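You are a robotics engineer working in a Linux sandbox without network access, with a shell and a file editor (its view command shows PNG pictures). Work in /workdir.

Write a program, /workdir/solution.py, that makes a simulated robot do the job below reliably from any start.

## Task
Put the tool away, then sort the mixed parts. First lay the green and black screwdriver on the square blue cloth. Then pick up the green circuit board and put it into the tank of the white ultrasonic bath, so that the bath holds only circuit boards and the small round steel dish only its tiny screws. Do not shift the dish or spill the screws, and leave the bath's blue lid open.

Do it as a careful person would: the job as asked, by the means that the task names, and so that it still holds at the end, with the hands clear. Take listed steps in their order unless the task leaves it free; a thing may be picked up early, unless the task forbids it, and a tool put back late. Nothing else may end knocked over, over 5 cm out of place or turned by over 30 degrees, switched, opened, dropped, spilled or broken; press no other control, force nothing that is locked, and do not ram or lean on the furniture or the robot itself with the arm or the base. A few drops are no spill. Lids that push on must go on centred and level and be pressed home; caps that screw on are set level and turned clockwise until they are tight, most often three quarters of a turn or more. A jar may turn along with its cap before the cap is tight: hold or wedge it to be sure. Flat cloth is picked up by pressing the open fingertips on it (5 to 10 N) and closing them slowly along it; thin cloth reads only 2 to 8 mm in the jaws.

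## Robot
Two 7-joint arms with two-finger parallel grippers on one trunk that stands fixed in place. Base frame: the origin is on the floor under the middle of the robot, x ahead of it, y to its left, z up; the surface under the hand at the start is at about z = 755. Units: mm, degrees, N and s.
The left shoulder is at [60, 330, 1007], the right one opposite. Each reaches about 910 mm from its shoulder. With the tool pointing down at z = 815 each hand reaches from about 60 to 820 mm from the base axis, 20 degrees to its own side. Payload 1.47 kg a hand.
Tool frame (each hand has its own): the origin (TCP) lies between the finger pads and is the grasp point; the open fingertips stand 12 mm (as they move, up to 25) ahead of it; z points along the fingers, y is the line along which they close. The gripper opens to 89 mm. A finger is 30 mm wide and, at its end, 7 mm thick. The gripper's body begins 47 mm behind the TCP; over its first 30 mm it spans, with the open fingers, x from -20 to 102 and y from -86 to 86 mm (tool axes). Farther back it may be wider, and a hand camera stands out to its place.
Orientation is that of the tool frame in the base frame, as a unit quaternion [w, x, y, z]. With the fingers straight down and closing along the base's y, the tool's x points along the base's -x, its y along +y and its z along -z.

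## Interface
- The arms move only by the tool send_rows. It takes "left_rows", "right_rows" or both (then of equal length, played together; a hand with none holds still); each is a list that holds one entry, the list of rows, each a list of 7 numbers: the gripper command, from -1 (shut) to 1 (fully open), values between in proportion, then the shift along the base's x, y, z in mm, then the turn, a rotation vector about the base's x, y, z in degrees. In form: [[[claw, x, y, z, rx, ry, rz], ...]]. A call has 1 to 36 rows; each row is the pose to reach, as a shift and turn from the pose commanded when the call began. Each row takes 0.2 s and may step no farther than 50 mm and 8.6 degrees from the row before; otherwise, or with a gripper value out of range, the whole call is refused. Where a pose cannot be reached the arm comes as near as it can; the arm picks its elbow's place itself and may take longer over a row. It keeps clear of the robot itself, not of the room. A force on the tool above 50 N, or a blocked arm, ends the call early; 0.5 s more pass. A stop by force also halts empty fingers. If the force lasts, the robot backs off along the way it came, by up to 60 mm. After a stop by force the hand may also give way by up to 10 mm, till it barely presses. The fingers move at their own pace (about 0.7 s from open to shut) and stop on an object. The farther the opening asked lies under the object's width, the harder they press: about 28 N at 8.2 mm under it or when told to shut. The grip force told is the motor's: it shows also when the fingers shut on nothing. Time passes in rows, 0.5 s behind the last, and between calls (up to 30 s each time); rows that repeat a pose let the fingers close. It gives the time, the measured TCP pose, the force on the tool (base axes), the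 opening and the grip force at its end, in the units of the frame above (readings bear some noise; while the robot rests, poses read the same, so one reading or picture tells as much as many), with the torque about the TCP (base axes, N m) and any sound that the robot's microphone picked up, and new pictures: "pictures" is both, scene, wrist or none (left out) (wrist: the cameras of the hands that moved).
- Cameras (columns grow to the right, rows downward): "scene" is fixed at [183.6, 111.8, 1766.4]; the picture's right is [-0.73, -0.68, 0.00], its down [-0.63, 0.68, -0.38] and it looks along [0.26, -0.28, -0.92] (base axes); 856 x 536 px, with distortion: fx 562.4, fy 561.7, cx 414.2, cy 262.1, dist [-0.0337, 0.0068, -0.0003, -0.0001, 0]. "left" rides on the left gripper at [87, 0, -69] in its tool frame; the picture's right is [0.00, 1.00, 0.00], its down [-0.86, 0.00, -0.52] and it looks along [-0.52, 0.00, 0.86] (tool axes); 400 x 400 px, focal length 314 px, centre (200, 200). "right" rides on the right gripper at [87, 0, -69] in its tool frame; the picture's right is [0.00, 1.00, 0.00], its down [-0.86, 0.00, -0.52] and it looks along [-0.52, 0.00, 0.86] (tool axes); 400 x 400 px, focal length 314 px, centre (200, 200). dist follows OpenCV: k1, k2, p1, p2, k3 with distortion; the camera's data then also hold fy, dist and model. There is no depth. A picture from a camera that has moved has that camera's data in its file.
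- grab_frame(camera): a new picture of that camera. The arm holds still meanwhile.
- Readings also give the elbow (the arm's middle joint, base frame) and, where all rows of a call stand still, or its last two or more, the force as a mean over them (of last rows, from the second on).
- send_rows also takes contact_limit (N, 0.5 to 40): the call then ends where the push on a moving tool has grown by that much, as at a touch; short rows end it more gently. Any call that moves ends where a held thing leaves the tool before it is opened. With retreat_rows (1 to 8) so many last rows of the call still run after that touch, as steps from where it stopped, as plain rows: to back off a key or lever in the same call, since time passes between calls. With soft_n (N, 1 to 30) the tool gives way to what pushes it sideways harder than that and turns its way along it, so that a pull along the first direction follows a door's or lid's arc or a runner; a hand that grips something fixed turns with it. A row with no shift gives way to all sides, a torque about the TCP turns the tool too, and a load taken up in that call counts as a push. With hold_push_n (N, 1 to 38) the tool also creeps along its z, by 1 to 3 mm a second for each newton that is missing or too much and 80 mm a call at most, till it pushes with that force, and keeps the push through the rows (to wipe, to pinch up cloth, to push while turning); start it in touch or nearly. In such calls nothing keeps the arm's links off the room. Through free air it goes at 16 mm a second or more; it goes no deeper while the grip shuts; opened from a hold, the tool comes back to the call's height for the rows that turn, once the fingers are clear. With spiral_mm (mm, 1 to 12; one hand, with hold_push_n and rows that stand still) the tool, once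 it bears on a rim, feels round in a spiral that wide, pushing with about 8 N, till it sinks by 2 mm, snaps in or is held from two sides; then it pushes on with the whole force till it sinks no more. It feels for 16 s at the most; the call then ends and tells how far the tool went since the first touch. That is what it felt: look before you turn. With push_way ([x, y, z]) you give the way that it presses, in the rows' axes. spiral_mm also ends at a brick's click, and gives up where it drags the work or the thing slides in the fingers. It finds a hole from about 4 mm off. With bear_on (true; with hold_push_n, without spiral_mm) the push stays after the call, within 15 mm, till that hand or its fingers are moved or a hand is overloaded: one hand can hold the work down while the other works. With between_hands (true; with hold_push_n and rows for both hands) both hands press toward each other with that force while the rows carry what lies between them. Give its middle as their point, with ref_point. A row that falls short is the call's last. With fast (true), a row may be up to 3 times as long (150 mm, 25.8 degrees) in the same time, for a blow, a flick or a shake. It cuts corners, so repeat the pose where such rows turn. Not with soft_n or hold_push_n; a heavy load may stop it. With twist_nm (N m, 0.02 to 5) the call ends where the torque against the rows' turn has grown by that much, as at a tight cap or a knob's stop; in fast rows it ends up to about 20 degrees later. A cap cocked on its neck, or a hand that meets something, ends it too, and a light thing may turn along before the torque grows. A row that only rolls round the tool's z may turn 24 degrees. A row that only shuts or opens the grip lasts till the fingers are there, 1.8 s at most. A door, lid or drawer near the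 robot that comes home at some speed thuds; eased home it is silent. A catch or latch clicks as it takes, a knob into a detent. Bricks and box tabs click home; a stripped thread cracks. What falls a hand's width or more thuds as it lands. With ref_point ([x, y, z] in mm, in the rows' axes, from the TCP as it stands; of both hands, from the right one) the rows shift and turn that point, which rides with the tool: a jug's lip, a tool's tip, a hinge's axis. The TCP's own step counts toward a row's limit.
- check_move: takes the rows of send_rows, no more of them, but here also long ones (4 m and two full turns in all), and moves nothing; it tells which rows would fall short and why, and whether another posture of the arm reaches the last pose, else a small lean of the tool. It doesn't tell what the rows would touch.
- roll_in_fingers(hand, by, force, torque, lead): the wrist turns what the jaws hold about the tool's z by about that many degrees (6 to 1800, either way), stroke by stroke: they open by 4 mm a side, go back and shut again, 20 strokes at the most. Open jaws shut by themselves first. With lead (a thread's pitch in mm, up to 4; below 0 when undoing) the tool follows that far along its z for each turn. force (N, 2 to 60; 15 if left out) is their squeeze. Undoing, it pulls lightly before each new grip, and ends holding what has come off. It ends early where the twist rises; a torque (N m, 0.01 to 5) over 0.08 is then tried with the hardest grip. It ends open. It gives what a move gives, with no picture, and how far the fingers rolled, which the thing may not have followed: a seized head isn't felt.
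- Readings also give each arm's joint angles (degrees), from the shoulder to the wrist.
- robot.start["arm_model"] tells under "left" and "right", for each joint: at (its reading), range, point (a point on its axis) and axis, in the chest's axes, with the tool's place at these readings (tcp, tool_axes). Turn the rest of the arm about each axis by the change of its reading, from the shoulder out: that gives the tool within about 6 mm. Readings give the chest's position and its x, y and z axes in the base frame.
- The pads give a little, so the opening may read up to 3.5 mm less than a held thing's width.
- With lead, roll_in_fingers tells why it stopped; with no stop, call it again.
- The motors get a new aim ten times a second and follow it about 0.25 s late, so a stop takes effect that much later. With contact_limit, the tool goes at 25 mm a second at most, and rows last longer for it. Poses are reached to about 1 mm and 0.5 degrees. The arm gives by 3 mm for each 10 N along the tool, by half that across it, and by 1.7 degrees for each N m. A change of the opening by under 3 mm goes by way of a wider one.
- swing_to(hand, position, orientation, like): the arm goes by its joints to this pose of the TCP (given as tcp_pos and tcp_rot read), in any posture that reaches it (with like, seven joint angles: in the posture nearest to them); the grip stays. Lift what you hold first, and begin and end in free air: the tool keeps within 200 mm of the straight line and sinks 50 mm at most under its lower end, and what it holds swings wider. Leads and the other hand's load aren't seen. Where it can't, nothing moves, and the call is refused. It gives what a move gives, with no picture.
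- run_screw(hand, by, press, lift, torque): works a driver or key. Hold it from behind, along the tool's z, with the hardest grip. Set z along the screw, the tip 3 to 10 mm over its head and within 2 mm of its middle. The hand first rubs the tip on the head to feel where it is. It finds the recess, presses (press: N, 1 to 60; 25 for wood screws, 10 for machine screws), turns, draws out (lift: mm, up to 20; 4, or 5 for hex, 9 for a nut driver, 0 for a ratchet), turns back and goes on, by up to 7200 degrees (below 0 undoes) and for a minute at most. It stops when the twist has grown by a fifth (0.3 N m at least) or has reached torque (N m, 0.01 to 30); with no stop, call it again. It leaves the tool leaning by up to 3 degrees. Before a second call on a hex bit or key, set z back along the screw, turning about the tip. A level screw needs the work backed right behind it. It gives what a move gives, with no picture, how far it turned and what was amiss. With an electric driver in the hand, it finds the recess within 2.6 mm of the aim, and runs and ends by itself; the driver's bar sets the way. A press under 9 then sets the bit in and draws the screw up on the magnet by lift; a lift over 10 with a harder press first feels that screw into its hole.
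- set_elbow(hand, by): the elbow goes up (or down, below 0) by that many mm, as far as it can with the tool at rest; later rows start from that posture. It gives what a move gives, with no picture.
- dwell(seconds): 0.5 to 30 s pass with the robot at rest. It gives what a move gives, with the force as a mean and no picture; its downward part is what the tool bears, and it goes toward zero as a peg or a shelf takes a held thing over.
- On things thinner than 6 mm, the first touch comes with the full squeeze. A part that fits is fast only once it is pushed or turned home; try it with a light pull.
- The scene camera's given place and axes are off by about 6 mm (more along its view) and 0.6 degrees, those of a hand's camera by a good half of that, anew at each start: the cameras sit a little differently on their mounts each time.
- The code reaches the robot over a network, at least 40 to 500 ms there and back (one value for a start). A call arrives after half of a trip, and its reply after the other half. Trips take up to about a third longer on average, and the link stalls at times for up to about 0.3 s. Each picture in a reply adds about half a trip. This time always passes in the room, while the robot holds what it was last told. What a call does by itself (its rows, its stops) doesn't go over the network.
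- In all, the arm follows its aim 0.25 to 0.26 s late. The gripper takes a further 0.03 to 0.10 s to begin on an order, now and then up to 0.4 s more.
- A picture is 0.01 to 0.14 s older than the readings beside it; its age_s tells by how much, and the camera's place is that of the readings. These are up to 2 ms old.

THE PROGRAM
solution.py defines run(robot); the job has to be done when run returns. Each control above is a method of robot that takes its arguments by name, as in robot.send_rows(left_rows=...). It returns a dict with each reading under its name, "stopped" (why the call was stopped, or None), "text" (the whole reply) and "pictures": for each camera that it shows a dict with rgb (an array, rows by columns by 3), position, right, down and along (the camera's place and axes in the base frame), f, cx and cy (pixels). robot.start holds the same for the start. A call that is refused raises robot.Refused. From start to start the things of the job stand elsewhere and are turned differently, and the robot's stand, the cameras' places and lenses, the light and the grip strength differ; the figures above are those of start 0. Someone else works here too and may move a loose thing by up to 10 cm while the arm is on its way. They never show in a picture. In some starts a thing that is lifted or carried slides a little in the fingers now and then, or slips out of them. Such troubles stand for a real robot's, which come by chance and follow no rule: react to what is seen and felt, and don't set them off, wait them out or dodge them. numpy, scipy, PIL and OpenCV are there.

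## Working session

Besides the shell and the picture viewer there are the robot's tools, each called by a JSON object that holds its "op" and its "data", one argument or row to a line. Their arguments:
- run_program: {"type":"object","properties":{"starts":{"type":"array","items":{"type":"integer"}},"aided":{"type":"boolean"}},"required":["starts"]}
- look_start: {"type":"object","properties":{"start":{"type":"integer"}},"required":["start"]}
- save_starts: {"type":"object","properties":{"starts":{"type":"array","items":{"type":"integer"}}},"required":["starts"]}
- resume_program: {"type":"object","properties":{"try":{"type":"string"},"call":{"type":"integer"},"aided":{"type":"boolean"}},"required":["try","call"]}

Start 0 reads:
time_s: 0.0
left_tcp_pos: [379.7, 95.4, 1116.0]
left_tcp_rot: [0.0, -0.001, 1.0, 0.0]
left_contact_force: [0.2, -1.2, -0.2]
left_ft_torque: [-0.04, 0.0, 0.01]
left_width: 88.6
left_finger_force: 0.1
left_joint angles: [45.4, -15.2, -7.6, 108.1, -2.0, 86.9, -141.8]
left_elbow: [45.6, 354.3, 1303.0]
right_tcp_pos: [317.0, -230.0, 1157.3]
right_tcp_rot: [0.0, 0.0, 1.0, 0.0]
right_contact_force: [-0.1, -0.1, -0.2]
right_ft_torque: [0.01, 0.05, 0.0]
right_width: 88.9
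right_finger_force: 0.0
right_joint angles: [63.7, -41.1, -23.7, 116.1, -15.6, 102.1, -137.9]
right_elbow: [7.7, -478.4, 1257.3]
chest position: [0.1, 0.0, 1007.1]
chest axes: [[1.0, 0.0004, 0.0], [-0.0004, 1.0, 0.0], [0.0, 0.0, 1.0]]
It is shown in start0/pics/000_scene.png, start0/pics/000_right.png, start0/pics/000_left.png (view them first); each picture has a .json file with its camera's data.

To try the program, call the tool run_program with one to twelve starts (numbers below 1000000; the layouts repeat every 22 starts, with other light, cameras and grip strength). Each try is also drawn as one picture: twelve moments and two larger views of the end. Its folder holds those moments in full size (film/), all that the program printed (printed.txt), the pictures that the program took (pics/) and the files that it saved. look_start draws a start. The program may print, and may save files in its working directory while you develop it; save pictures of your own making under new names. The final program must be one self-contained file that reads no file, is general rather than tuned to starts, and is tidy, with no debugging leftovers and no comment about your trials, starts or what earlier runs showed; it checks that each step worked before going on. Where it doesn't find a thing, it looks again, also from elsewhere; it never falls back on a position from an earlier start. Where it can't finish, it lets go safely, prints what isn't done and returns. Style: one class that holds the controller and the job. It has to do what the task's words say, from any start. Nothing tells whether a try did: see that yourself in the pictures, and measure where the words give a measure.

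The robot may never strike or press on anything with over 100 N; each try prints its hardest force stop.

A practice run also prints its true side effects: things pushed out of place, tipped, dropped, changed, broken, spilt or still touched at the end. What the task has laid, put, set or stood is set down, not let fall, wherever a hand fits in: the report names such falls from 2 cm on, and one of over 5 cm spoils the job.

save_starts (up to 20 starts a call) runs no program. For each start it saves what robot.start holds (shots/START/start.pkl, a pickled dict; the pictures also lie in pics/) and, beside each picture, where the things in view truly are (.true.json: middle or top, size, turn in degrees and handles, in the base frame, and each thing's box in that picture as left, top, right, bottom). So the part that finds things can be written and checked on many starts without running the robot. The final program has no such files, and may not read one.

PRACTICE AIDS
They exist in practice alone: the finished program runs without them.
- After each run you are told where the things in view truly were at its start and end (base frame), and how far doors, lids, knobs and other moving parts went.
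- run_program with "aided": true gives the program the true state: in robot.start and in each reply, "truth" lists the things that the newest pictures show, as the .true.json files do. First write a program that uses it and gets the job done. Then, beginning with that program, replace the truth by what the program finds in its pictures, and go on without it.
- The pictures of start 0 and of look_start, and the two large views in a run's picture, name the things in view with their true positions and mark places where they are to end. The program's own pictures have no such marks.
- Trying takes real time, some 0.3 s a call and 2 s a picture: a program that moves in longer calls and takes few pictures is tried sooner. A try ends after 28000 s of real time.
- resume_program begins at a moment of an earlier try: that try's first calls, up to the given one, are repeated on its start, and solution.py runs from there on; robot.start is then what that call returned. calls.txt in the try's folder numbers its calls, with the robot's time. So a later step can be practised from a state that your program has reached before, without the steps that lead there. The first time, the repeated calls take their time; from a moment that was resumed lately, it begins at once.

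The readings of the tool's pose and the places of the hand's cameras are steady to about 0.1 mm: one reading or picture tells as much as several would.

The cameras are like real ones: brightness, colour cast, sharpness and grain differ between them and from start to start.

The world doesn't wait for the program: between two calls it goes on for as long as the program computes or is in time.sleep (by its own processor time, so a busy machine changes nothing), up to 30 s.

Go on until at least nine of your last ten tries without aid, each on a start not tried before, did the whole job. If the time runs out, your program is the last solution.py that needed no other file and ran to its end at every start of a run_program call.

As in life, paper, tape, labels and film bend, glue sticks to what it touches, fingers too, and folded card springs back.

```bash
cd /workdir; ls -laR . | head -50; cat start0/pics/*.json; nproc; free -g; python3 -c "import cv2, scipy, numpy; print(cv2.__version__, scipy.__version__, numpy.__version__)"; pip list 2>/dev/null
```

```text
.:
total 16
drwxr-xr-x  4 agent agent 4096 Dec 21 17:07 .
drwxr-xr-x 22 root  root  4096 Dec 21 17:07 ..
drwxr-xr-x  2 agent agent 4096 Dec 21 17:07 pics
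drwxr-xr-x  3 agent agent 4096 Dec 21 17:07 start0

./pics:
total 8
drwxr-xr-x 2 agent agent 4096 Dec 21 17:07 .
drwxr-xr-x 4 agent agent 4096 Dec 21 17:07 ..

./start0:
total 12
drwxr-xr-x 3 agent agent 4096 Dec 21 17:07 .
drwxr-xr-x 4 agent agent 4096 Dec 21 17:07 ..
drwxr-xr-x 2 agent agent 4096 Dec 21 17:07 pics

./start0/pics:
total 1028
drwxr-xr-x 2 agent agent   4096 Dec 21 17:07 .
drwxr-xr-x 3 agent agent   4096 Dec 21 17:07 ..
-rw-r--r-- 1 agent agent    192 Jan  1  1970 000_left.json
-rw-r--r-- 1 agent agent 214976 Jan  1  1970 000_left.png
-rw-r--r-- 1 agent agent    194 Jan  1  1970 000_right.json
-rw-r--r-- 1 agent agent 203774 Jan  1  1970 000_right.png
-rw-r--r-- 1 agent agent    277 Jan  1  1970 000_scene.json
-rw-r--r-- 1 agent agent 606954 Jan  1  1970 000_scene.png
{"position": [292.7, 95.0, 1184.5], "right": [-0.0023, 1.0, 0.0011], "down": [0.8554, 0.0015, 0.5181], "along": [0.5181, 0.0021, -0.8554], "f": 313.9, "cx": 200.0, "cy": 200.0, "age_s": 0.014}{"position": [231.2, -231.0, 1227.7], "right": [-0.0018, 1.0, 0.0004], "down": [0.8561, 0.0014, 0.5169], "along": [0.5169, 0.0013, -0.8561], "f": 313.9, "cx": 200.0, "cy": 200.0, "age_s": 0.032}{"position": [183.6, 111.8, 1766.4], "right": [-0.7321, -0.6812, 0.0], "down": [-0.6289, 0.6759, -0.3841], "along": [0.2617, -0.2812, -0.9233], "f": 562.4, "cx": 414.2, "cy": 262.1, "fy": 561.7, "dist": [-0.0337, 0.0068, -0.0003, -0.0001, 0], "model": "radial", "age_s": 0.051}2
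               total        used        free      shared  buff/cache   available
Mem:               3           0           3           0           0           3
Swap:              0           0           0
4.12.0 1.16.1 2.3.5
```

View /workdir/start0/pics/000_scene.png

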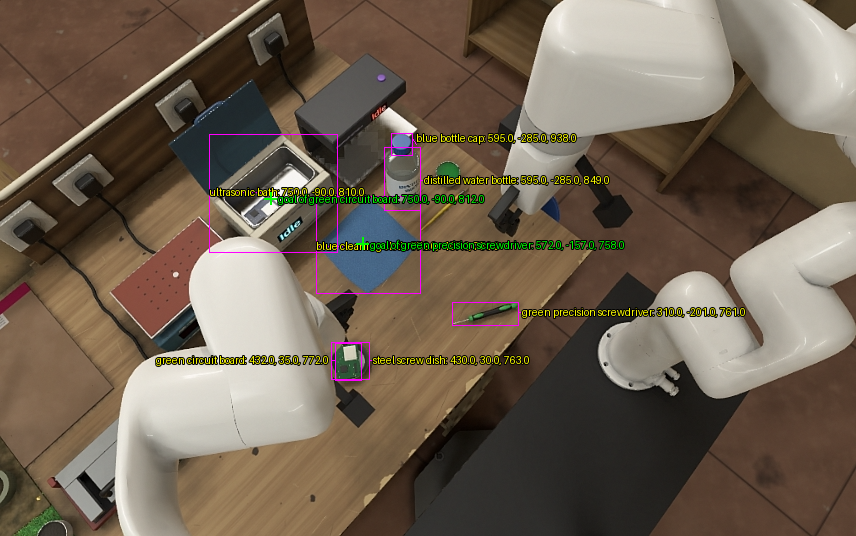

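View /workdir/start0/pics/000_right.png

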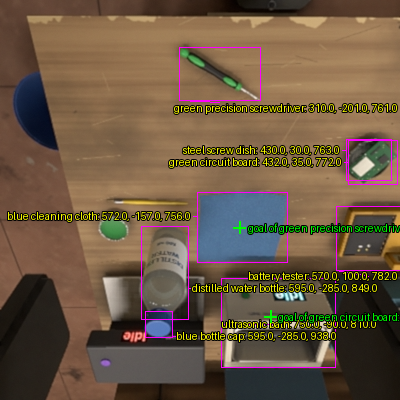

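View /workdir/start0/pics/000_left.png

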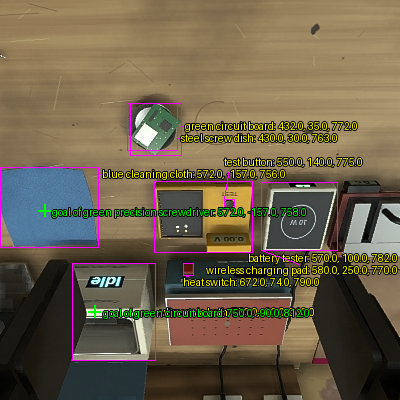

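{"op": "save_starts", "data": {
  "starts": [0,1,2,3,4,5,6,7,8,9,10,11,12,13,14,15,16,17,18,19]
}}

```text
shots/0: start.pkl, pics/000_scene.true.json, pics/000_right.true.json, pics/000_left.true.json
shots/1: start.pkl, pics/000_scene.true.json, pics/000_right.true.json, pics/000_left.true.json
shots/2: start.pkl, pics/000_scene.true.json, pics/000_right.true.json, pics/000_left.true.json
shots/3: start.pkl, pics/000_scene.true.json, pics/000_right.true.json, pics/000_left.true.json
shots/4: start.pkl, pics/000_scene.true.json, pics/000_right.true.json, pics/000_left.true.json
shots/5: start.pkl, pics/000_scene.true.json, pics/000_right.true.json, pics/000_left.true.json
shots/6: start.pkl, pics/000_scene.true.json, pics/000_right.true.json, pics/000_left.true.json
shots/7: start.pkl, pics/000_scene.true.json, pics/000_right.true.json, pics/000_left.true.json
shots/8: start.pkl, pics/000_scene.true.json, pics/000_right.true.json, pics/000_left.true.json
shots/9: start.pkl, pics/000_scene.true.json, pics/000_right.true.json, pics/000_left.true.json
shots/10: start.pkl, pics/000_scene.true.json, pics/000_right.true.json, pics/000_left.true.json
shots/11: start.pkl, pics/000_scene.true.json, pics/000_right.true.json, pics/000_left.true.json
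shots/12: start.pkl, pics/000_scene.true.json, pics/000_right.true.json, pics/000_left.true.json
shots/13: start.pkl, pics/000_scene.true.json, pics/000_right.true.json, pics/000_left.true.json
shots/14: start.pkl, pics/000_scene.true.json, pics/000_right.true.json, pics/000_left.true.json
shots/15: start.pkl, pics/000_scene.true.json, pics/000_right.true.json, pics/000_left.true.json
shots/16: start.pkl, pics/000_scene.true.json, pics/000_right.true.json, pics/000_left.true.json
shots/17: start.pkl, pics/000_scene.true.json, pics/000_right.true.json, pics/000_left.true.json
shots/18: start.pkl, pics/000_scene.true.json, pics/000_right.true.json, pics/000_left.true.json
shots/19: start.pkl, pics/000_scene.true.json, pics/000_right.true.json, pics/000_left.true.json
```

```bash
cd /workdir; ls -R shots/0; cat shots/0/pics/000_scene.true.json; echo; cat shots/0/pics/000_left.true.json; python3 -c "
import pickle
d=pickle.load(open('shots/0/start.pkl','rb'))
for k,v in d.items():
    if k=='pictures':
        for c,p in v.items(): print(c,{kk:(vv if kk!='rgb' else vv.shape) for kk,vv in p.items()})
    else: print(k,v)
"
```

```text
shots/0:
pics
start.pkl

shots/0/pics:
000_left.json
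000_left.png
000_left.true.json
000_right.json
000_right.png
000_right.true.json
000_scene.json
000_scene.png
000_scene.true.json
{"time_s": 0.0, "things": [{"name": "green precision screwdriver", "centre": [310.0, -201.0, 761.0], "size": [127.0, 12.0, 12.0], "yaw": 60.0, "tilt": 0, "foot_top_z": [755.0, 767.0], "box": [452, 302, 518, 325]}, {"name": "blue cleaning cloth", "centre": [572.0, -157.0, 756.0], "corners": [[500.0, -83.0, 756.0], [501.0, -231.0, 756.0], [648.0, -233.0, 757.0], [647.0, -86.0, 756.0]], "top_z": 758.0, "box": [316, 196, 420, 293]}, {"name": "green circuit board", "centre": [432.0, 35.0, 772.0], "size": [62.0, 42.0, 3.0], "yaw": 141.0, "tilt": 0, "foot_top_z": [770.0, 773.0], "box": [335, 343, 361, 380]}, {"name": "ultrasonic bath", "centre": [750.0, -90.0, 810.0], "size": [185.0, 135.0, 110.0], "yaw": -90.0, "tilt": 0, "foot_top_z": [755.0, 865.0], "box": [209, 134, 337, 252]}, {"name": "blue bottle cap", "centre": [595.0, -285.0, 938.0], "size": [34.0, 34.0, 16.0], "yaw": -90.0, "tilt": 0, "foot_top_z": [930.0, 946.0], "box": [391, 133, 412, 155]}, {"name": "steel screw dish", "centre": [430.0, 30.0, 763.0], "size": [68.0, 66.0, 15.0], "yaw": 90.0, "tilt": 0, "foot_top_z": [755.0, 770.0], "box": [331, 342, 369, 379]}, {"name": "test button", "centre": [550.0, 140.0, 775.0], "handles": [[550.0, 140.0, 778.0]], "moves": "slides", "axis": [0.0, 0.0, -1.0], "now": -0.0, "shut_open": [0.0, 2.0]}, {"name": "battery tester", "centre": [570.0, 100.0, 782.0], "size": [150.0, 100.0, 55.0], "yaw": -90.0, "tilt": 0, "foot_top_z": [755.0, 810.0]}, {"name": "wireless charging pad", "centre": [580.0, 250.0, 770.0], "size": [100.0, 120.0, 30.0], "yaw": -90.0, "tilt": 0, "foot_top_z": [755.0, 784.0]}, {"name": "distilled water bottle", "centre": [595.0, -285.0,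 849.0], "size": [66.0, 66.0, 188.0], "yaw": -90.0, "tilt": 0, "foot_top_z": [755.0, 943.0], "box": [384, 147, 420, 210]}, {"name": "heat switch", "centre": [672.0, 74.0, 790.0], "handles": [[666.0, 74.0, 798.0]], "moves": "turns", "axis": [0.0, 1.0, 0.0], "pivot": [673.0, 74.0, 790.0], "now": -12.0, "shut_open": [-12.0, 12.0]}]}
{"time_s": 0.0, "things": [{"name": "green precision screwdriver", "centre": [310.0, -201.0, 761.0], "size": [127.0, 12.0, 12.0], "yaw": 60.0, "tilt": 0, "foot_top_z": [755.0, 767.0]}, {"name": "blue cleaning cloth", "centre": [572.0, -157.0, 756.0], "corners": [[500.0, -83.0, 756.0], [501.0, -231.0, 756.0], [648.0, -233.0, 757.0], [647.0, -86.0, 756.0]], "top_z": 758.0, "box": [0, 167, 98, 247]}, {"name": "green circuit board", "centre": [432.0, 35.0, 772.0], "size": [62.0, 42.0, 3.0], "yaw": 141.0, "tilt": 0, "foot_top_z": [770.0, 773.0], "box": [130, 103, 181, 155]}, {"name": "ultrasonic bath", "centre": [750.0, -90.0, 810.0], "size": [185.0, 135.0, 110.0], "yaw": -90.0, "tilt": 0, "foot_top_z": [755.0, 865.0], "box": [72, 263, 155, 360]}, {"name": "blue bottle cap", "centre": [595.0, -285.0, 938.0], "size": [34.0, 34.0, 16.0], "yaw": -90.0, "tilt": 0, "foot_top_z": [930.0, 946.0]}, {"name": "steel screw dish", "centre": [430.0, 30.0, 763.0], "size": [68.0, 66.0, 15.0], "yaw": 90.0, "tilt": 0, "foot_top_z": [755.0, 770.0], "box": [127, 103, 177, 150]}, {"name": "test button", "centre": [550.0, 140.0, 775.0], "handles": [[550.0, 140.0, 778.0]], "moves": "slides", "axis": [0.0, 0.0, -1.0], "now": -0.0, "shut_open": [0.0, 2.0], "box": [224, 199, 234, 209]}, {"name": "battery tester", "centre": [570.0, 100.0, 782.0], "size": [150.0, 100.0, 55.0], "yaw": -90.0, "tilt": 0, "foot_top_z": [755.0, 810.0], "box": [154, 181, 252, 252]}, {"name": "wireless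 charging pad", "centre": [580.0, 250.0, 770.0], "size": [100.0, 120.0, 30.0], "yaw": -90.0, "tilt": 0, "foot_top_z": [755.0, 784.0], "box": [261, 182, 337, 250]}, {"name": "distilled water bottle", "centre": [595.0, -285.0, 849.0], "size": [66.0, 66.0, 188.0], "yaw": -90.0, "tilt": 0, "foot_top_z": [755.0, 943.0]}, {"name": "heat switch", "centre": [672.0, 74.0, 790.0], "handles": [[666.0, 74.0, 798.0]], "moves": "turns", "axis": [0.0, 1.0, 0.0], "pivot": [673.0, 74.0, 790.0], "now": -12.0, "shut_open": [-12.0, 12.0], "box": [183, 263, 193, 275]}]}stopped None
text time_s: 0.0
left_tcp_pos: [379.7, 95.4, 1116.0]
left_tcp_rot: [0.0, -0.001, 1.0, 0.0]
left_contact_force: [0.2, -1.2, -0.2]
left_ft_torque: [-0.04, 0.0, 0.01]
left_width: 88.6
left_finger_force: 0.1
left_joint angles: [45.4, -15.2, -7.6, 108.1, -2.0, 86.9, -141.8]
left_elbow: [45.6, 354.3, 1303.0]
right_tcp_pos: [317.0, -230.0, 1157.3]
right_tcp_rot: [0.0, 0.0, 1.0, 0.0]
right_contact_force: [-0.1, -0.1, -0.2]
right_ft_torque: [0.01, 0.05, 0.0]
right_width: 88.9
right_finger_force: 0.0
right_joint angles: [63.7, -41.1, -23.7, 116.1, -15.6, 102.1, -137.9]
right_elbow: [7.7, -478.4, 1257.3]
chest position: [0.1, 0.0, 1007.1]
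chest axes: [[1.0, 0.0004, 0.0], [-0.0004, 1.0, 0.0], [0.0, 0.0, 1.0]]
time_s 0.0
left_tcp_pos [379.7, 95.4, 1116.0]
left_tcp_rot [0.0, -0.001, 1.0, 0.0]
left_contact_force [0.2, -1.2, -0.2]
left_ft_torque [-0.04, 0.0, 0.01]
left_width 88.6
left_finger_force 0.1
left_joint angles [45.4, -15.2, -7.6, 108.1, -2.0, 86.9, -141.8]
left_elbow [45.6, 354.3, 1303.0]
right_tcp_pos [317.0, -230.0, 1157.3]
right_tcp_rot [0.0, 0.0, 1.0, 0.0]
right_contact_force [-0.1, -0.1, -0.2]
right_ft_torque [0.01, 0.05, 0.0]
right_width 88.9
right_finger_force 0.0
right_joint angles [63.7, -41.1, -23.7, 116.1, -15.6, 102.1, -137.9]
right_elbow [7.7, -478.4, 1257.3]
chest position [0.1, 0.0, 1007.1]
chest axes [[1.0, 0.0004, 0.0], [-0.0004, 1.0, 0.0], [0.0, 0.0, 1.0]]
scene {'position': array([ 183.6,  111.8, 1766.4]), 'right': array([-0.7321, -0.6812,  0.    ]), 'down': array([-0.6289,  0.6759, -0.3841]), 'along': array([ 0.2617, -0.2812, -0.9233]), 'f': 562.4, 'cx': 414.2, 'cy': 262.1, 'fy': 561.7, 'dist': array([-0.0337,  0.0068, -0.0003, -0.0001,  0.    ]), 'model': 'radial', 'age_s': 0.051, 'rgb': (536, 856, 3)}
right {'position': array([ 231.2, -231. , 1227.7]), 'right': array([-1.8e-03,  1.0e+00,  4.0e-04]), 'down': array([0.8561, 0.0014, 0.5169]), 'along': array([ 0.5169,  0.0013, -0.8561]), 'f': 313.9, 'cx': 200.0, 'cy': 200.0, 'age_s': 0.032, 'rgb': (400, 400, 3)}
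left {'position': array([ 292.7,   95. , 1184.5]), 'right': array([-0.0023,  1.    ,  0.0011]), 'down': array([0.8554, 0.0015, 0.5181]), 'along': array([ 0.5181,  0.0021, -0.8554]), 'f': 313.9, 'cx': 200.0, 'cy': 200.0, 'age_s': 0.014, 'rgb': (400, 400, 3)}
arm_model {'left': {'at': [45.36, -15.21, -7.55, 108.13, -2.03, 86.95, -141.77], 'range': [[-175.0, 175.0], [-116.0, 118.0], [-175.0, 175.0], [-3.0, 181.0], [-175.0, 175.0], [-95.0, 178.0], [-175.0, 175.0]], 'point': [[60.0, 330.0, 0.0], [60.0, 330.0, 0.0], [6.0, 384.7, 282.7], [46.2, 353.8, 296.4], [319.9, 142.0, 355.5], [319.9, 142.0, 355.5], [379.7, 95.1, 258.6]], 'axis': [[0.0, 0.0, -1.0], [0.7115, 0.7026, 0.0], [0.1844, -0.1867, -0.965], [0.6163, 0.7868, -0.0345], [-0.785, 0.6172, 0.0531], [0.6181, 0.7861, 0.0009], [-0.0007, -0.0006, 1.0]], 'slides': [False, False, False, False, False, False, False], 'tcp': [379.8, 95.2, 108.8], 'tool_axes': [[-1.0, -0.0008, -0.0007], [-0.0008, 1.0, 0.0006], [0.0007, 0.0006, -1.0]]}, 'right': {'at': [63.73, -41.1, -23.68, 116.08, -15.64, 102.11, -137.93], 'range': [[-175.0, 175.0], [-116.0, 118.0], [-175.0, 175.0], [-3.0, 181.0], [-175.0, 175.0], [-95.0, 178.0], [-175.0, 175.0]], 'point': [[60.0, -330.0, 0.0], [60.0, -330.0, 0.0], [-25.2, -502.7, 220.8], [9.7, -479.6, 252.4], [260.7, -281.1, 397.1], [260.7, -281.1, 397.1], [317.0, -230.2, 300.1]], 'axis': [[0.0, 0.0, 1.0], [-0.8967, 0.4426, 0.0], [-0.2909, -0.5895, 0.7536], [-0.6873, 0.6767, 0.264], [0.7257, 0.6554, 0.2095], [-0.6703, 0.7421, 0.0004], [-0.0005, 0.0001, -1.0]], 'slides': [False, False, False, False, False, False, False], 'tcp': [317.0, -230.1, 150.3], 'tool_axes': [[-1.0, -0.0003, 0.0005], [-0.0003, 1.0, 0.0001], [-0.0005, 0.0001, -1.0]]}}
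```

{"op": "save_starts", "data": {
  "starts": [20,21,22,23,24,25,26,27,28,29,30,31,32,33,34,35,36,37,38,39]
}}

```text
shots/20: start.pkl, pics/000_scene.true.json, pics/000_right.true.json, pics/000_left.true.json
shots/21: start.pkl, pics/000_scene.true.json, pics/000_right.true.json, pics/000_left.true.json
shots/22: start.pkl, pics/000_scene.true.json, pics/000_right.true.json, pics/000_left.true.json
shots/23: start.pkl, pics/000_scene.true.json, pics/000_right.true.json, pics/000_left.true.json
shots/24: start.pkl, pics/000_scene.true.json, pics/000_right.true.json, pics/000_left.true.json
shots/25: start.pkl, pics/000_scene.true.json, pics/000_right.true.json, pics/000_left.true.json
shots/26: start.pkl, pics/000_scene.true.json, pics/000_right.true.json, pics/000_left.true.json
shots/27: start.pkl, pics/000_scene.true.json, pics/000_right.true.json, pics/000_left.true.json
shots/28: start.pkl, pics/000_scene.true.json, pics/000_right.true.json, pics/000_left.true.json
shots/29: start.pkl, pics/000_scene.true.json, pics/000_right.true.json, pics/000_left.true.json
shots/30: start.pkl, pics/000_scene.true.json, pics/000_right.true.json, pics/000_left.true.json
shots/31: start.pkl, pics/000_scene.true.json, pics/000_right.true.json, pics/000_left.true.json
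shots/32: start.pkl, pics/000_scene.true.json, pics/000_right.true.json, pics/000_left.true.json
shots/33: start.pkl, pics/000_scene.true.json, pics/000_right.true.json, pics/000_left.true.json
shots/34: start.pkl, pics/000_scene.true.json, pics/000_right.true.json, pics/000_left.true.json
shots/35: start.pkl, pics/000_scene.true.json, pics/000_right.true.json, pics/000_left.true.json
shots/36: start.pkl, pics/000_scene.true.json, pics/000_right.true.json, pics/000_left.true.json
shots/37: start.pkl, pics/000_scene.true.json, pics/000_right.true.json, pics/000_left.true.json
shots/38: start.pkl, pics/000_scene.true.json, pics/000_right.true.json, pics/000_left.true.json
shots/39: start.pkl, pics/000_scene.true.json, pics/000_right.true.json, pics/000_left.true.json
```

```bash
cd /workdir; mkdir -p dev; cat > dev/summ.py <<'E'
import pickle, json, sys, glob, os
for s in sorted(int(x) for x in os.listdir('shots')):
    d=pickle.load(open(f'shots/{s}/start.pkl','rb'))
    t=json.load(open(f'shots/{s}/pics/000_scene.true.json'))['things']
    print('==',s,'L',d['left_tcp_pos'],'R',d['right_tcp_pos'],'cam',d['pictures']['scene']['position'],d['pictures']['scene']['along'], 'chest',d['chest position'])
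    for x in t:
        if any(k in x['name'] for k in ('screwdriver','cloth','circuit','bath','dish','water bottle')):
            print('    ',x['name'],x['centre'],x.get('size'),x.get('yaw'),x.get('tilt'),x.get('foot_top_z'))
    print('     others:',[x['name'] for x in t if not any(k in x['name'] for k in ('screwdriver','cloth','circuit','bath','dish','water bottle'))])
E
python3 dev/summ.py | head -190
```

```text
== 0 L [379.7, 95.4, 1116.0] R [317.0, -230.0, 1157.3] cam [ 183.6  111.8 1766.4] [ 0.2617 -0.2812 -0.9233] chest [0.1, 0.0, 1007.1]
     green precision screwdriver [310.0, -201.0, 761.0] [127.0, 12.0, 12.0] 60.0 0 [755.0, 767.0]
     blue cleaning cloth [572.0, -157.0, 756.0] None None None None
     green circuit board [432.0, 35.0, 772.0] [62.0, 42.0, 3.0] 141.0 0 [770.0, 773.0]
     ultrasonic bath [750.0, -90.0, 810.0] [185.0, 135.0, 110.0] -90.0 0 [755.0, 865.0]
     steel screw dish [430.0, 30.0, 763.0] [68.0, 66.0, 15.0] 90.0 0 [755.0, 770.0]
     distilled water bottle [595.0, -285.0, 849.0] [66.0, 66.0, 188.0] -90.0 0 [755.0, 943.0]
     others: ['blue bottle cap', 'test button', 'battery tester', 'wireless charging pad', 'heat switch']
== 1 L [384.7, 73.4, 1173.9] R [420.4, -255.1, 1169.2] cam [ 278.1 -165.9 1733.5] [ 0.2505  0.1902 -0.9493] chest [-0.0, -0.2, 1007.0]
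     green precision screwdriver [442.0, -189.0, 761.0] [127.0, 12.0, 12.0] 88.0 0 [755.0, 767.0]
     blue cleaning cloth [622.0, -107.0, 756.0] None None None None
     green circuit board [482.0, 85.0, 772.0] [62.0, 42.0, 3.0] 141.0 0 [770.0, 773.0]
     ultrasonic bath [800.0, -40.0, 810.0] [185.0, 135.0, 110.0] -90.0 0 [755.0, 865.0]
     distilled water bottle [645.0, -235.0, 849.0] [66.0, 66.0, 188.0] -90.0 0 [755.0, 943.0]
     steel screw dish [480.0, 80.0, 763.0] [68.0, 66.0, 15.0] 90.0 0 [755.0, 770.0]
     others: ['blue bottle cap', 'yellow mask brush']
== 2 L [421.1, 191.9, 1083.1] R [361.1, -151.7, 1085.0] cam [ 249.6  141.3 1745.7] [ 0.2761 -0.2305 -0.9331] chest [0.1, -0.0, 1007.0]
     green precision screwdriver [437.0, -138.0, 761.0] [127.0, 12.0, 12.0] 18.0 0 [755.0, 767.0]
     blue cleaning cloth [622.0, -57.0, 756.0] None None None None
     green circuit board [482.0, 135.0, 772.0] [62.0, 42.0, 3.0] 141.0 0 [770.0, 773.0]
     ultrasonic bath [800.0, 10.0, 810.0] [185.0, 135.0, 110.0] -90.0 0 [755.0, 865.0]
     steel screw dish [480.0, 130.0, 763.0] [68.0, 66.0, 15.0] 90.0 0 [755.0, 770.0]
     distilled water bottle [645.0, -185.0, 849.0] [66.0, 66.0, 188.0] -90.0 0 [755.0, 943.0]
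     others: ['blue bottle cap', 'test button', 'battery tester', 'yellow mask brush', 'wireless charging pad', 'heat switch', 'solder mask tin']
== 3 L [383.7, 79.0, 1184.3] R [319.7, -226.1, 1173.4] cam [ 309.6  -21.2 1760.2] [ 0.1882 -0.1768 -0.9661] chest [0.0, -0.2, 1007.0]
     green precision screwdriver [408.0, -345.0, 761.0] [127.0, 12.0, 12.0] 98.0 0 [755.0, 767.0]
     blue cleaning cloth [622.0, -157.0, 756.0] None None None None
     green circuit board [482.0, 35.0, 772.0] [62.0, 42.0, 3.0] 141.0 0 [770.0, 773.0]
     ultrasonic bath [800.0, -90.0, 810.0] [185.0, 135.0, 110.0] -90.0 0 [755.0, 865.0]
     steel screw dish [480.0, 30.0, 763.0] [68.0, 66.0, 15.0] 90.0 0 [755.0, 770.0]
     others: ['blue bottle cap']
== 4 L [380.5, 93.6, 1170.4] R [304.5, -246.0, 1153.7] cam [ 303.8    4.4 1777.4] [ 0.1812 -0.1774 -0.9673] chest [0.1, 0.0, 1007.1]
     green precision screwdriver [364.0, -317.0, 761.0] [127.0, 12.0, 12.0] -79.0 0 [755.0, 767.0]
     blue cleaning cloth [622.0, -157.0, 756.0] None None None None
     green circuit board [482.0, 35.0, 772.0] [62.0, 42.0, 3.0] 141.0 0 [770.0, 773.0]
     ultrasonic bath [800.0, -90.0, 810.0] [185.0, 135.0, 110.0] -90.0 0 [755.0, 865.0]
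     steel screw dish [480.0, 30.0, 763.0] [68.0, 66.0, 15.0] 90.0 0 [755.0, 770.0]
     others: ['blue bottle cap']
== 5 L [381.4, 89.2, 1127.1] R [402.2, -228.8, 1106.2] cam [ 103.8 -252.9 2051.1] [ 0.316   0.1985 -0.9278] chest [0.0, -0.1, 1007.0]
     green precision screwdriver [415.0, -253.0, 761.0] [127.0, 12.0, 12.0] -90.0 0 [755.0, 767.0]
     blue cleaning cloth [622.0, -107.0, 756.0] None None None None
     green circuit board [482.0, 85.0, 772.0] [62.0, 42.0, 3.0] 141.0 0 [770.0, 773.0]
     ultrasonic bath [800.0, -40.0, 810.0] [185.0, 135.0, 110.0] -90.0 0 [755.0, 865.0]
     distilled water bottle [645.0, -235.0, 849.0] [66.0, 66.0, 188.0] -90.0 0 [755.0, 943.0]
     steel screw dish [480.0, 80.0, 763.0] [68.0, 66.0, 15.0] 90.0 0 [755.0, 770.0]
     others: ['blue bottle cap', 'yellow mask brush', 'solder mask tin', 'test button', 'battery tester']
== 6 L [419.9, 194.5, 1087.0] R [354.7, -166.4, 1096.0] cam [  74.8   12.1 2067.6] [ 0.3812 -0.0589 -0.9226] chest [0.0, -0.1, 1007.1]
     green precision screwdriver [400.0, -200.0, 761.0] [127.0, 12.0, 12.0] -116.0 0 [755.0, 767.0]
     blue cleaning cloth [622.0, -57.0, 756.0] None None None None
     green circuit board [482.0, 135.0, 772.0] [62.0, 42.0, 3.0] 141.0 0 [770.0, 773.0]
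     ultrasonic bath [800.0, 10.0, 810.0] [185.0, 135.0, 110.0] -90.0 0 [755.0, 865.0]
     steel screw dish [480.0, 130.0, 763.0] [68.0, 66.0, 15.0] 90.0 0 [755.0, 770.0]
     distilled water bottle [645.0, -185.0, 849.0] [66.0, 66.0, 188.0] -90.0 0 [755.0, 943.0]
     others: ['blue bottle cap', 'test button', 'battery tester', 'yellow mask brush', 'wireless charging pad', 'heat switch', 'solder mask tin']
== 7 L [388.7, 47.3, 1055.1] R [383.1, -345.9, 1098.2] cam [ 180.9 -194.6 1727.7] [ 0.3576  0.2288 -0.9054] chest [0.0, 0.2, 1007.0]
     green precision screwdriver [386.0, -296.0, 761.0] [127.0, 12.0, 12.0] 43.0 0 [755.0, 767.0]
     blue cleaning cloth [572.0, -157.0, 756.0] None None None None
     green circuit board [432.0, 35.0, 772.0] [62.0, 42.0, 3.0] 141.0 0 [770.0, 773.0]
     ultrasonic bath [750.0, -90.0, 810.0] [185.0, 135.0, 110.0] -90.0 0 [755.0, 865.0]
     steel screw dish [430.0, 30.0, 763.0] [68.0, 66.0, 15.0] 90.0 0 [755.0, 770.0]
     distilled water bottle [595.0, -285.0, 849.0] [66.0, 66.0, 188.0] -90.0 0 [755.0, 943.0]
     bath start button [682.0, -145.0, 809.0] None None None None
     blue circuit board [750.0, -55.0, 810.0] [62.0, 42.0, 3.0] 90.0 0 [809.0, 812.0]
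     others: ['blue bottle cap', 'test button', 'battery tester', 'yellow mask brush', 'solder mask tin', 'heat switch', 'wireless charging pad', 'uv start button']
== 8 L [316.7, 48.1, 1175.5] R [315.1, -232.7, 1161.4] cam [ 311.1  113.9 1788.4] [ 0.1814 -0.2735 -0.9446] chest [0.0, 0.0, 1007.0]
     green precision screwdriver [377.0, -296.0, 761.0] [127.0, 12.0, 12.0] -1.0 0 [755.0, 767.0]
     blue cleaning cloth [622.0, -107.0, 756.0] None None None None
     green circuit board [482.0, 85.0, 772.0] [62.0, 42.0, 3.0] 141.0 0 [770.0, 773.0]
     ultrasonic bath [800.0, -40.0, 810.0] [185.0, 135.0, 110.0] -90.0 0 [755.0, 865.0]
     steel screw dish [480.0, 80.0, 763.0] [68.0, 66.0, 15.0] 90.0 0 [755.0, 770.0]
     others: ['blue bottle cap']
== 9 L [370.8, 126.3, 1105.8] R [358.0, -158.5, 1102.0] cam [ 131.6  562.3 1381.6] [ 0.4733 -0.6966 -0.5392] chest [0.2, -0.1, 1007.1]
     green precision screwdriver [405.0, -158.0, 761.0] [127.0, 12.0, 12.0] -91.0 0 [755.0, 767.0]
     blue cleaning cloth [572.0, -57.0, 756.0] None None None None
     green circuit board [432.0, 135.0, 772.0] [62.0, 42.0, 3.0] 141.0 0 [770.0, 773.0]
     ultrasonic bath [750.0, 10.0, 810.0] [185.0, 135.0, 110.0] -90.0 0 [755.0, 865.0]
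     steel screw dish [430.0, 130.0, 763.0] [68.0, 66.0, 15.0] 90.0 0 [755.0, 770.0]
     distilled water bottle [595.0, -185.0, 849.0] [66.0, 66.0, 188.0] -90.0 0 [755.0, 943.0]
     others: ['blue bottle cap', 'yellow mask brush', 'test button', 'battery tester', 'solder mask tin', 'heat switch']
== 10 L [374.9, 113.5, 1152.3] R [353.8, -167.8, 1145.4] cam [ 222.5   24.2 1756.1] [ 0.3132 -0.0918 -0.9452] chest [0.0, -0.2, 1007.1]
     green precision screwdriver [396.0, -82.0, 761.0] [127.0, 12.0, 12.0] 5.0 0 [755.0, 767.0]
     blue cleaning cloth [572.0, -107.0, 756.0] None None None None
     green circuit board [432.0, 85.0, 772.0] [62.0, 42.0, 3.0] 141.0 0 [770.0, 773.0]
     ultrasonic bath [750.0, -40.0, 810.0] [185.0, 135.0, 110.0] -90.0 0 [755.0, 865.0]
     steel screw dish [430.0, 80.0, 763.0] [68.0, 66.0, 15.0] 90.0 0 [755.0, 770.0]
     distilled water bottle [595.0, -235.0, 849.0] [66.0, 66.0, 188.0] -90.0 0 [755.0, 943.0]
     others: ['blue bottle cap', 'test button', 'yellow mask brush', 'battery tester']
== 11 L [358.4, 157.5, 1125.3] R [365.9, -139.6, 1164.5] cam [ 202.2 -412.8 1643.6] [ 0.2972  0.5122 -0.8058] chest [0.0, -0.1, 1007.0]
     green precision screwdriver [358.0, -123.0, 761.0] [127.0, 12.0, 12.0] 88.0 0 [755.0, 767.0]
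     blue cleaning cloth [572.0, -57.0, 756.0] None None None None
     green circuit board [432.0, 135.0, 772.0] [62.0, 42.0, 3.0] 141.0 0 [770.0, 773.0]
     ultrasonic bath [750.0, 10.0, 810.0] [185.0, 135.0, 110.0] -90.0 0 [755.0, 865.0]
     steel screw dish [430.0, 130.0, 763.0] [68.0, 66.0, 15.0] 90.0 0 [755.0, 770.0]
     distilled water bottle [595.0, -185.0, 849.0] [66.0, 66.0, 188.0] -90.0 0 [755.0, 943.0]
     others: ['blue bottle cap', 'test button', 'battery tester', 'yellow mask brush']
== 12 L [364.8, 142.6, 1114.4] R [347.8, -179.9, 1150.0] cam [ 239.1   29.5 1726.4] [ 0.3739 -0.0842 -0.9236] chest [0.1, 0.1, 1007.1]
     green precision screwdriver [467.0, -96.0, 761.0] [127.0, 12.0, 12.0] -59.0 0 [755.0, 767.0]
     blue cleaning cloth [622.0, -107.0, 756.0] None None None None
     green circuit board [482.0, 85.0, 772.0] [62.0, 42.0, 3.0] 141.0 0 [770.0, 773.0]
     ultrasonic bath [800.0, -40.0, 810.0] [185.0, 135.0, 110.0] -90.0 0 [755.0, 865.0]
     steel screw dish [480.0, 80.0, 763.0] [68.0, 66.0, 15.0] 90.0 0 [755.0, 770.0]
     distilled water bottle [645.0, -235.0, 849.0] [66.0, 66.0, 188.0] -90.0 0 [755.0, 943.0]
     others: ['blue bottle cap', 'test button', 'battery tester']
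== 13 L [364.6, 142.7, 1081.3] R [431.7, -167.0, 1076.7] cam [  74.7  -47.4 2104.1] [ 0.3532  0.0476 -0.9343] chest [-0.1, 0.0, 1007.0]
     green precision screwdriver [360.0, 111.0, 761.0] [127.0, 12.0, 12.0] 129.0 0 [755.0, 767.0]
     blue cleaning cloth [622.0, -107.0, 756.0] None None None None
     green circuit board [482.0, 85.0, 772.0] [62.0, 42.0, 3.0] 141.0 0 [770.0, 773.0]
     ultrasonic bath [800.0, -40.0, 810.0] [185.0, 135.0, 110.0] -90.0 0 [755.0, 865.0]
     distilled water bottle [645.0, -235.0, 849.0] [66.0, 66.0, 188.0] -90.0 0 [755.0, 943.0]
     steel screw dish [480.0, 80.0, 763.0] [68.0, 66.0, 15.0] 90.0 0 [755.0, 770.0]
     bath start button [732.0, -95.0, 809.0] None None None None
     others: ['blue bottle cap', 'yellow mask brush', 'test button', 'solder mask tin', 'battery tester', 'wireless charging pad', 'uv start button']
== 14 L [378.2, 100.4, 1173.5] R [377.2, -268.3, 1110.6] cam [ 215.7 -168.9 1737.3] [ 0.2776  0.1729 -0.945 ] chest [-0.0, -0.1, 1007.0]
     green precision screwdriver [430.0, -318.0, 761.0] [127.0, 12.0, 12.0] -47.0 0 [755.0, 767.0]
     blue cleaning cloth [622.0, -107.0, 756.0] None None None None
     green circuit board [482.0, 85.0, 772.0] [62.0, 42.0, 3.0] 141.0 0 [770.0, 773.0]
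     ultrasonic bath [800.0, -40.0, 810.0] [185.0, 135.0, 110.0] -90.0 0 [755.0, 865.0]
     distilled water bottle [645.0, -235.0, 849.0] [66.0, 66.0, 188.0] -90.0 0 [755.0, 943.0]
     steel screw dish [480.0, 80.0, 763.0] [68.0, 66.0, 15.0] 90.0 0 [755.0, 770.0]
     others: ['blue bottle cap', 'yellow mask brush', 'solder mask tin']
== 15 L [384.6, 73.4, 1096.3] R [330.8, -209.8, 1159.6] cam [  81.3  -77.8 2107.5] [ 0.3099 -0.0476 -0.9496] chest [-0.1, 0.1, 1007.0]
     green precision screwdriver [301.0, -293.0, 761.0] [127.0, 12.0, 12.0] 115.0 0 [755.0, 767.0]
     blue cleaning cloth [572.0, -157.0, 756.0] None None None None
     green circuit board [432.0, 35.0, 772.0] [62.0, 42.0, 3.0] 141.0 0 [770.0, 773.0]
     ultrasonic bath [750.0, -90.0, 810.0] [185.0, 135.0, 110.0] -90.0 0 [755.0, 865.0]
     steel screw dish [430.0, 30.0, 763.0] [68.0, 66.0, 15.0] 90.0 0 [755.0, 770.0]
     distilled water bottle [595.0, -285.0, 849.0] [66.0, 66.0, 188.0] -90.0 0 [755.0, 943.0]
     others: ['blue bottle cap', 'test button', 'battery tester', 'wireless charging pad', 'heat switch']
== 16 L [373.3, 118.2, 1084.8] R [358.9, -156.6, 1097.7] cam [ 184.3  -64.7 1709.9] [ 0.3777  0.1081 -0.9196] chest [-0.0, 0.0, 1007.0]
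     green precision screwdriver [422.0, -82.0, 761.0] [127.0, 12.0, 12.0] 115.0 0 [755.0, 767.0]
     blue cleaning cloth [572.0, -107.0, 756.0] None None None None
     green circuit board [432.0, 85.0, 772.0] [62.0, 42.0, 3.0] 141.0 0 [770.0, 773.0]
     ultrasonic bath [750.0, -40.0, 810.0] [185.0, 135.0, 110.0] -90.0 0 [755.0, 865.0]
     steel screw dish [430.0, 80.0, 763.0] [68.0, 66.0, 15.0] 90.0 0 [755.0, 770.0]
     distilled water bottle [595.0, -235.0, 849.0] [66.0, 66.0, 188.0] -90.0 0 [755.0, 943.0]
     bath start button [682.0, -95.0, 809.0] None None None None
     others: ['blue bottle cap', 'test button', 'battery tester', 'yellow mask brush', 'wireless charging pad', 'heat switch', 'solder mask tin']
== 17 L [383.5, 80.0, 1111.9] R [337.7, -197.9, 1178.8] cam [ 236.5  -23.1 1815.6] [ 0.2208 -0.1354 -0.9659] chest [-0.2, 0.1, 1007.0]
     green precision screwdriver [295.0, -214.0, 761.0] [127.0, 12.0, 12.0] -22.0 0 [755.0, 767.0]
     blue cleaning cloth [572.0, -157.0, 756.0] None None None None
     green circuit board [432.0, 35.0, 772.0] [62.0, 42.0, 3.0] 141.0 0 [770.0, 773.0]
     ultrasonic bath [750.0, -90.0, 810.0] [185.0, 135.0, 110.0] -90.0 0 [755.0, 865.0]
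     steel screw dish [430.0, 30.0, 763.0] [68.0, 66.0, 15.0] 90.0 0 [755.0, 770.0]
     distilled water bottle [595.0, -285.0, 849.0] [66.0, 66.0, 188.0] -90.0 0 [755.0, 943.0]
     others: ['blue bottle cap', 'test button', 'battery tester', 'wireless charging pad', 'heat switch']
== 18 L [343.5, 188.0, 1144.9] R [361.5, -150.7, 1098.9] cam [  84.5  181.2 2122.3] [ 0.2912 -0.1557 -0.9439] chest [0.0, 0.2, 1007.3]
     green precision screwdriver [330.0, 63.0, 761.0] [127.0, 12.0, 12.0] -50.0 0 [755.0, 767.0]
     blue cleaning cloth [572.0, -107.0, 756.0] None None None None
     green circuit board [432.0, 85.0, 772.0] [62.0, 42.0, 3.0] 141.0 0 [770.0, 773.0]
     ultrasonic bath [750.0, -40.0, 810.0] [185.0, 135.0, 110.0] -90.0 0 [755.0, 865.0]
     distilled water bottle [595.0, -235.0, 849.0] [66.0, 66.0, 188.0] -90.0 0 [755.0, 943.0]
     steel screw dish [430.0, 80.0, 763.0] [68.0, 66.0, 15.0] 90.0 0 [755.0, 770.0]
     bath start button [682.0, -95.0, 809.0] None None None None
     others: ['blue bottle cap', 'yellow mask brush', 'test button', 'solder mask tin', 'battery tester']
== 19 L [374.3, 114.0, 1084.6] R [360.5, -152.8, 1105.7] cam [  86.2   34.4 2119.8] [ 0.3013 -0.0367 -0.9528] chest [0.0, -0.1, 1006.9]
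     green precision screwdriver [305.0, -25.0, 761.0] [127.0, 12.0, 12.0] -160.0 0 [755.0, 767.0]
     blue cleaning cloth [572.0, -107.0, 756.0] None None None None
     green circuit board [432.0, 85.0, 772.0] [62.0, 42.0, 3.0] 141.0 0 [770.0, 773.0]
     ultrasonic bath [750.0, -40.0, 810.0] [185.0, 135.0, 110.0] -90.0 0 [755.0, 865.0]
     steel screw dish [430.0, 80.0, 763.0] [68.0, 66.0, 15.0] 90.0 0 [755.0, 770.0]
     distilled water bottle [595.0, -235.0, 849.0] [66.0, 66.0, 188.0] -90.0 0 [755.0, 943.0]
     bath start button [682.0, -95.0, 809.0] None None None None
     others: ['blue bottle cap', 'test button', 'battery tester', 'yellow mask brush', 'wireless charging pad', 'heat switch', 'solder mask tin']
== 20 L [368.2, 133.2, 1151.0] R [350.1, -175.2, 1155.4] cam [ 284.7 -119.2 1717.6] [ 0.2781  0.2107 -0.9372] chest [0.2, -0.2, 1006.9]
     green precision screwdriver [495.0, -130.0, 761.0] [127.0, 12.0, 12.0] -80.0 0 [755.0, 767.0]
     blue cleaning cloth [622.0, -57.0, 756.0] None None None None
     green circuit board [482.0, 135.0, 772.0] [62.0, 42.0, 3.0] 141.0 0 [770.0, 773.0]
     ultrasonic bath [800.0, 10.0, 810.0] [185.0, 135.0, 110.0] -90.0 0 [755.0, 865.0]
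     steel screw dish [480.0, 130.0, 763.0] [68.0, 66.0, 15.0] 90.0 0 [755.0, 770.0]
     distilled water bottle [645.0, -185.0, 849.0] [66.0, 66.0, 188.0] -90.0 0 [755.0, 943.0]
     others: ['blue bottle cap']
== 21 L [385.0, 71.8, 1106.2] R [347.7, -305.4, 1116.8] cam [ -199.5 -1028.4  1328. ] [ 0.5716  0.7492 -0.3345] chest [0.1, 0.1, 1007.0]
     green precision screwdriver [378.0, -351.0, 761.0] [127.0, 12.0, 12.0] -160.0 0 [755.0, 767.0]
     blue cleaning cloth [572.0, -157.0, 756.0] None None None None
     green circuit board [432.0, 35.0, 772.0] [62.0, 42.0, 3.0] 141.0 0 [770.0, 773.0]
     ultrasonic bath [750.0, -90.0, 810.0] [185.0, 135.0, 110.0] -90.0 0 [755.0, 865.0]
     steel screw dish [430.0, 30.0, 763.0] [68.0, 66.0, 15.0] 90.0 0 [755.0, 770.0]
     distilled water bottle [595.0, -285.0, 849.0] [66.0, 66.0, 188.0] -90.0 0 [755.0, 943.0]
     others: ['blue bottle cap', 'test button', 'battery tester', 'yellow mask brush', 'solder mask tin', 'wireless charging pad', 'heat switch']
== 22 L [388.9, 46.1, 1055.0] R [301.0, -250.9, 1184.3] cam [ 240.5  -85.5 1803.4] [ 0.2073  0.0504 -0.977 ] chest [0.1, 0.0, 1007.1]
     green precision screwdriver [310.0, -201.0, 761.0] [127.0, 12.0, 12.0] 60.0 0 [755.0, 767.0]
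     blue cleaning cloth [572.0, -157.0, 756.0] None None None None
     green circuit board [432.0, 35.0, 772.0] [62.0, 42.0, 3.0] 141.0 0 [770.0, 773.0]
     ultrasonic bath [750.0, -90.0, 810.0] [185.0, 135.0, 110.0] -90.0 0 [755.0, 865.0]
     steel screw dish [430.0, 30.0, 763.0] [68.0, 66.0, 15.0] 90.0 0 [755.0, 770.0]
     bath start button [682.0, -145.0, 809.0] None None None None
     blue circuit board [750.0, -55.0, 810.0] [62.0, 42.0, 3.0] 90.0 0 [809.0, 812.0]
     distilled water bottle [595.0, -285.0, 849.0] [66.0, 66.0, 188.0] -90.0 0 [755.0, 943.0]
     others: ['test button', 'battery tester', 'blue bottle cap', 'heat switch', 'wireless charging pad']
== 23 L [382.9, 80.4, 1104.7] R [345.1, -184.7, 1102.8] cam [ 251.8  459.9 1507.2] [ 0.351  -0.6418 -0.6818] chest [0.1, 0.1, 1007.0]
```

```bash
cd /workdir; cat > dev/mont.py <<'E'
import cv2, sys, numpy as np
def mont(files, out, cols, scale=1.0, labels=None):
    ims=[]
    for i,f in enumerate(files):
        im=cv2.imread(f) if isinstance(f,str) else f.copy()
        im=cv2.resize(im,None,fx=scale,fy=scale,interpolation=cv2.INTER_AREA if scale<1 else cv2.INTER_CUBIC)
        cv2.putText(im,str(labels[i]) if labels else str(i),(5,18),0,0.6,(0,255,255),2)
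        ims.append(im)
    h=max(i.shape[0] for i in ims); w=max(i.shape[1] for i in ims)
    rows=(len(ims)+cols-1)//cols
    M=np.zeros((rows*h,cols*w,3),np.uint8)
    for k,im in enumerate(ims):
        M[(k//cols)*h:(k//cols)*h+im.shape[0],(k%cols)*w:(k%cols)*w+im.shape[1]]=im
    cv2.imwrite(out,M)
E
python3 -c "
import sys; sys.path.insert(0,'dev')
from mont import *
S=[1,5,7,9,13,21]
mont([f'shots/{s}/pics/000_scene.png' for s in S],'dev/m1.png',2,1.0,S)
S=list(range(0,12))
mont([f'shots/{s}/pics/000_right.png' for s in S],'dev/m2.png',4,1.0,S)
mont([f'shots/{s}/pics/000_left.png' for s in S],'dev/m3.png',4,1.0,S)
"
```

```text
(no output)
```

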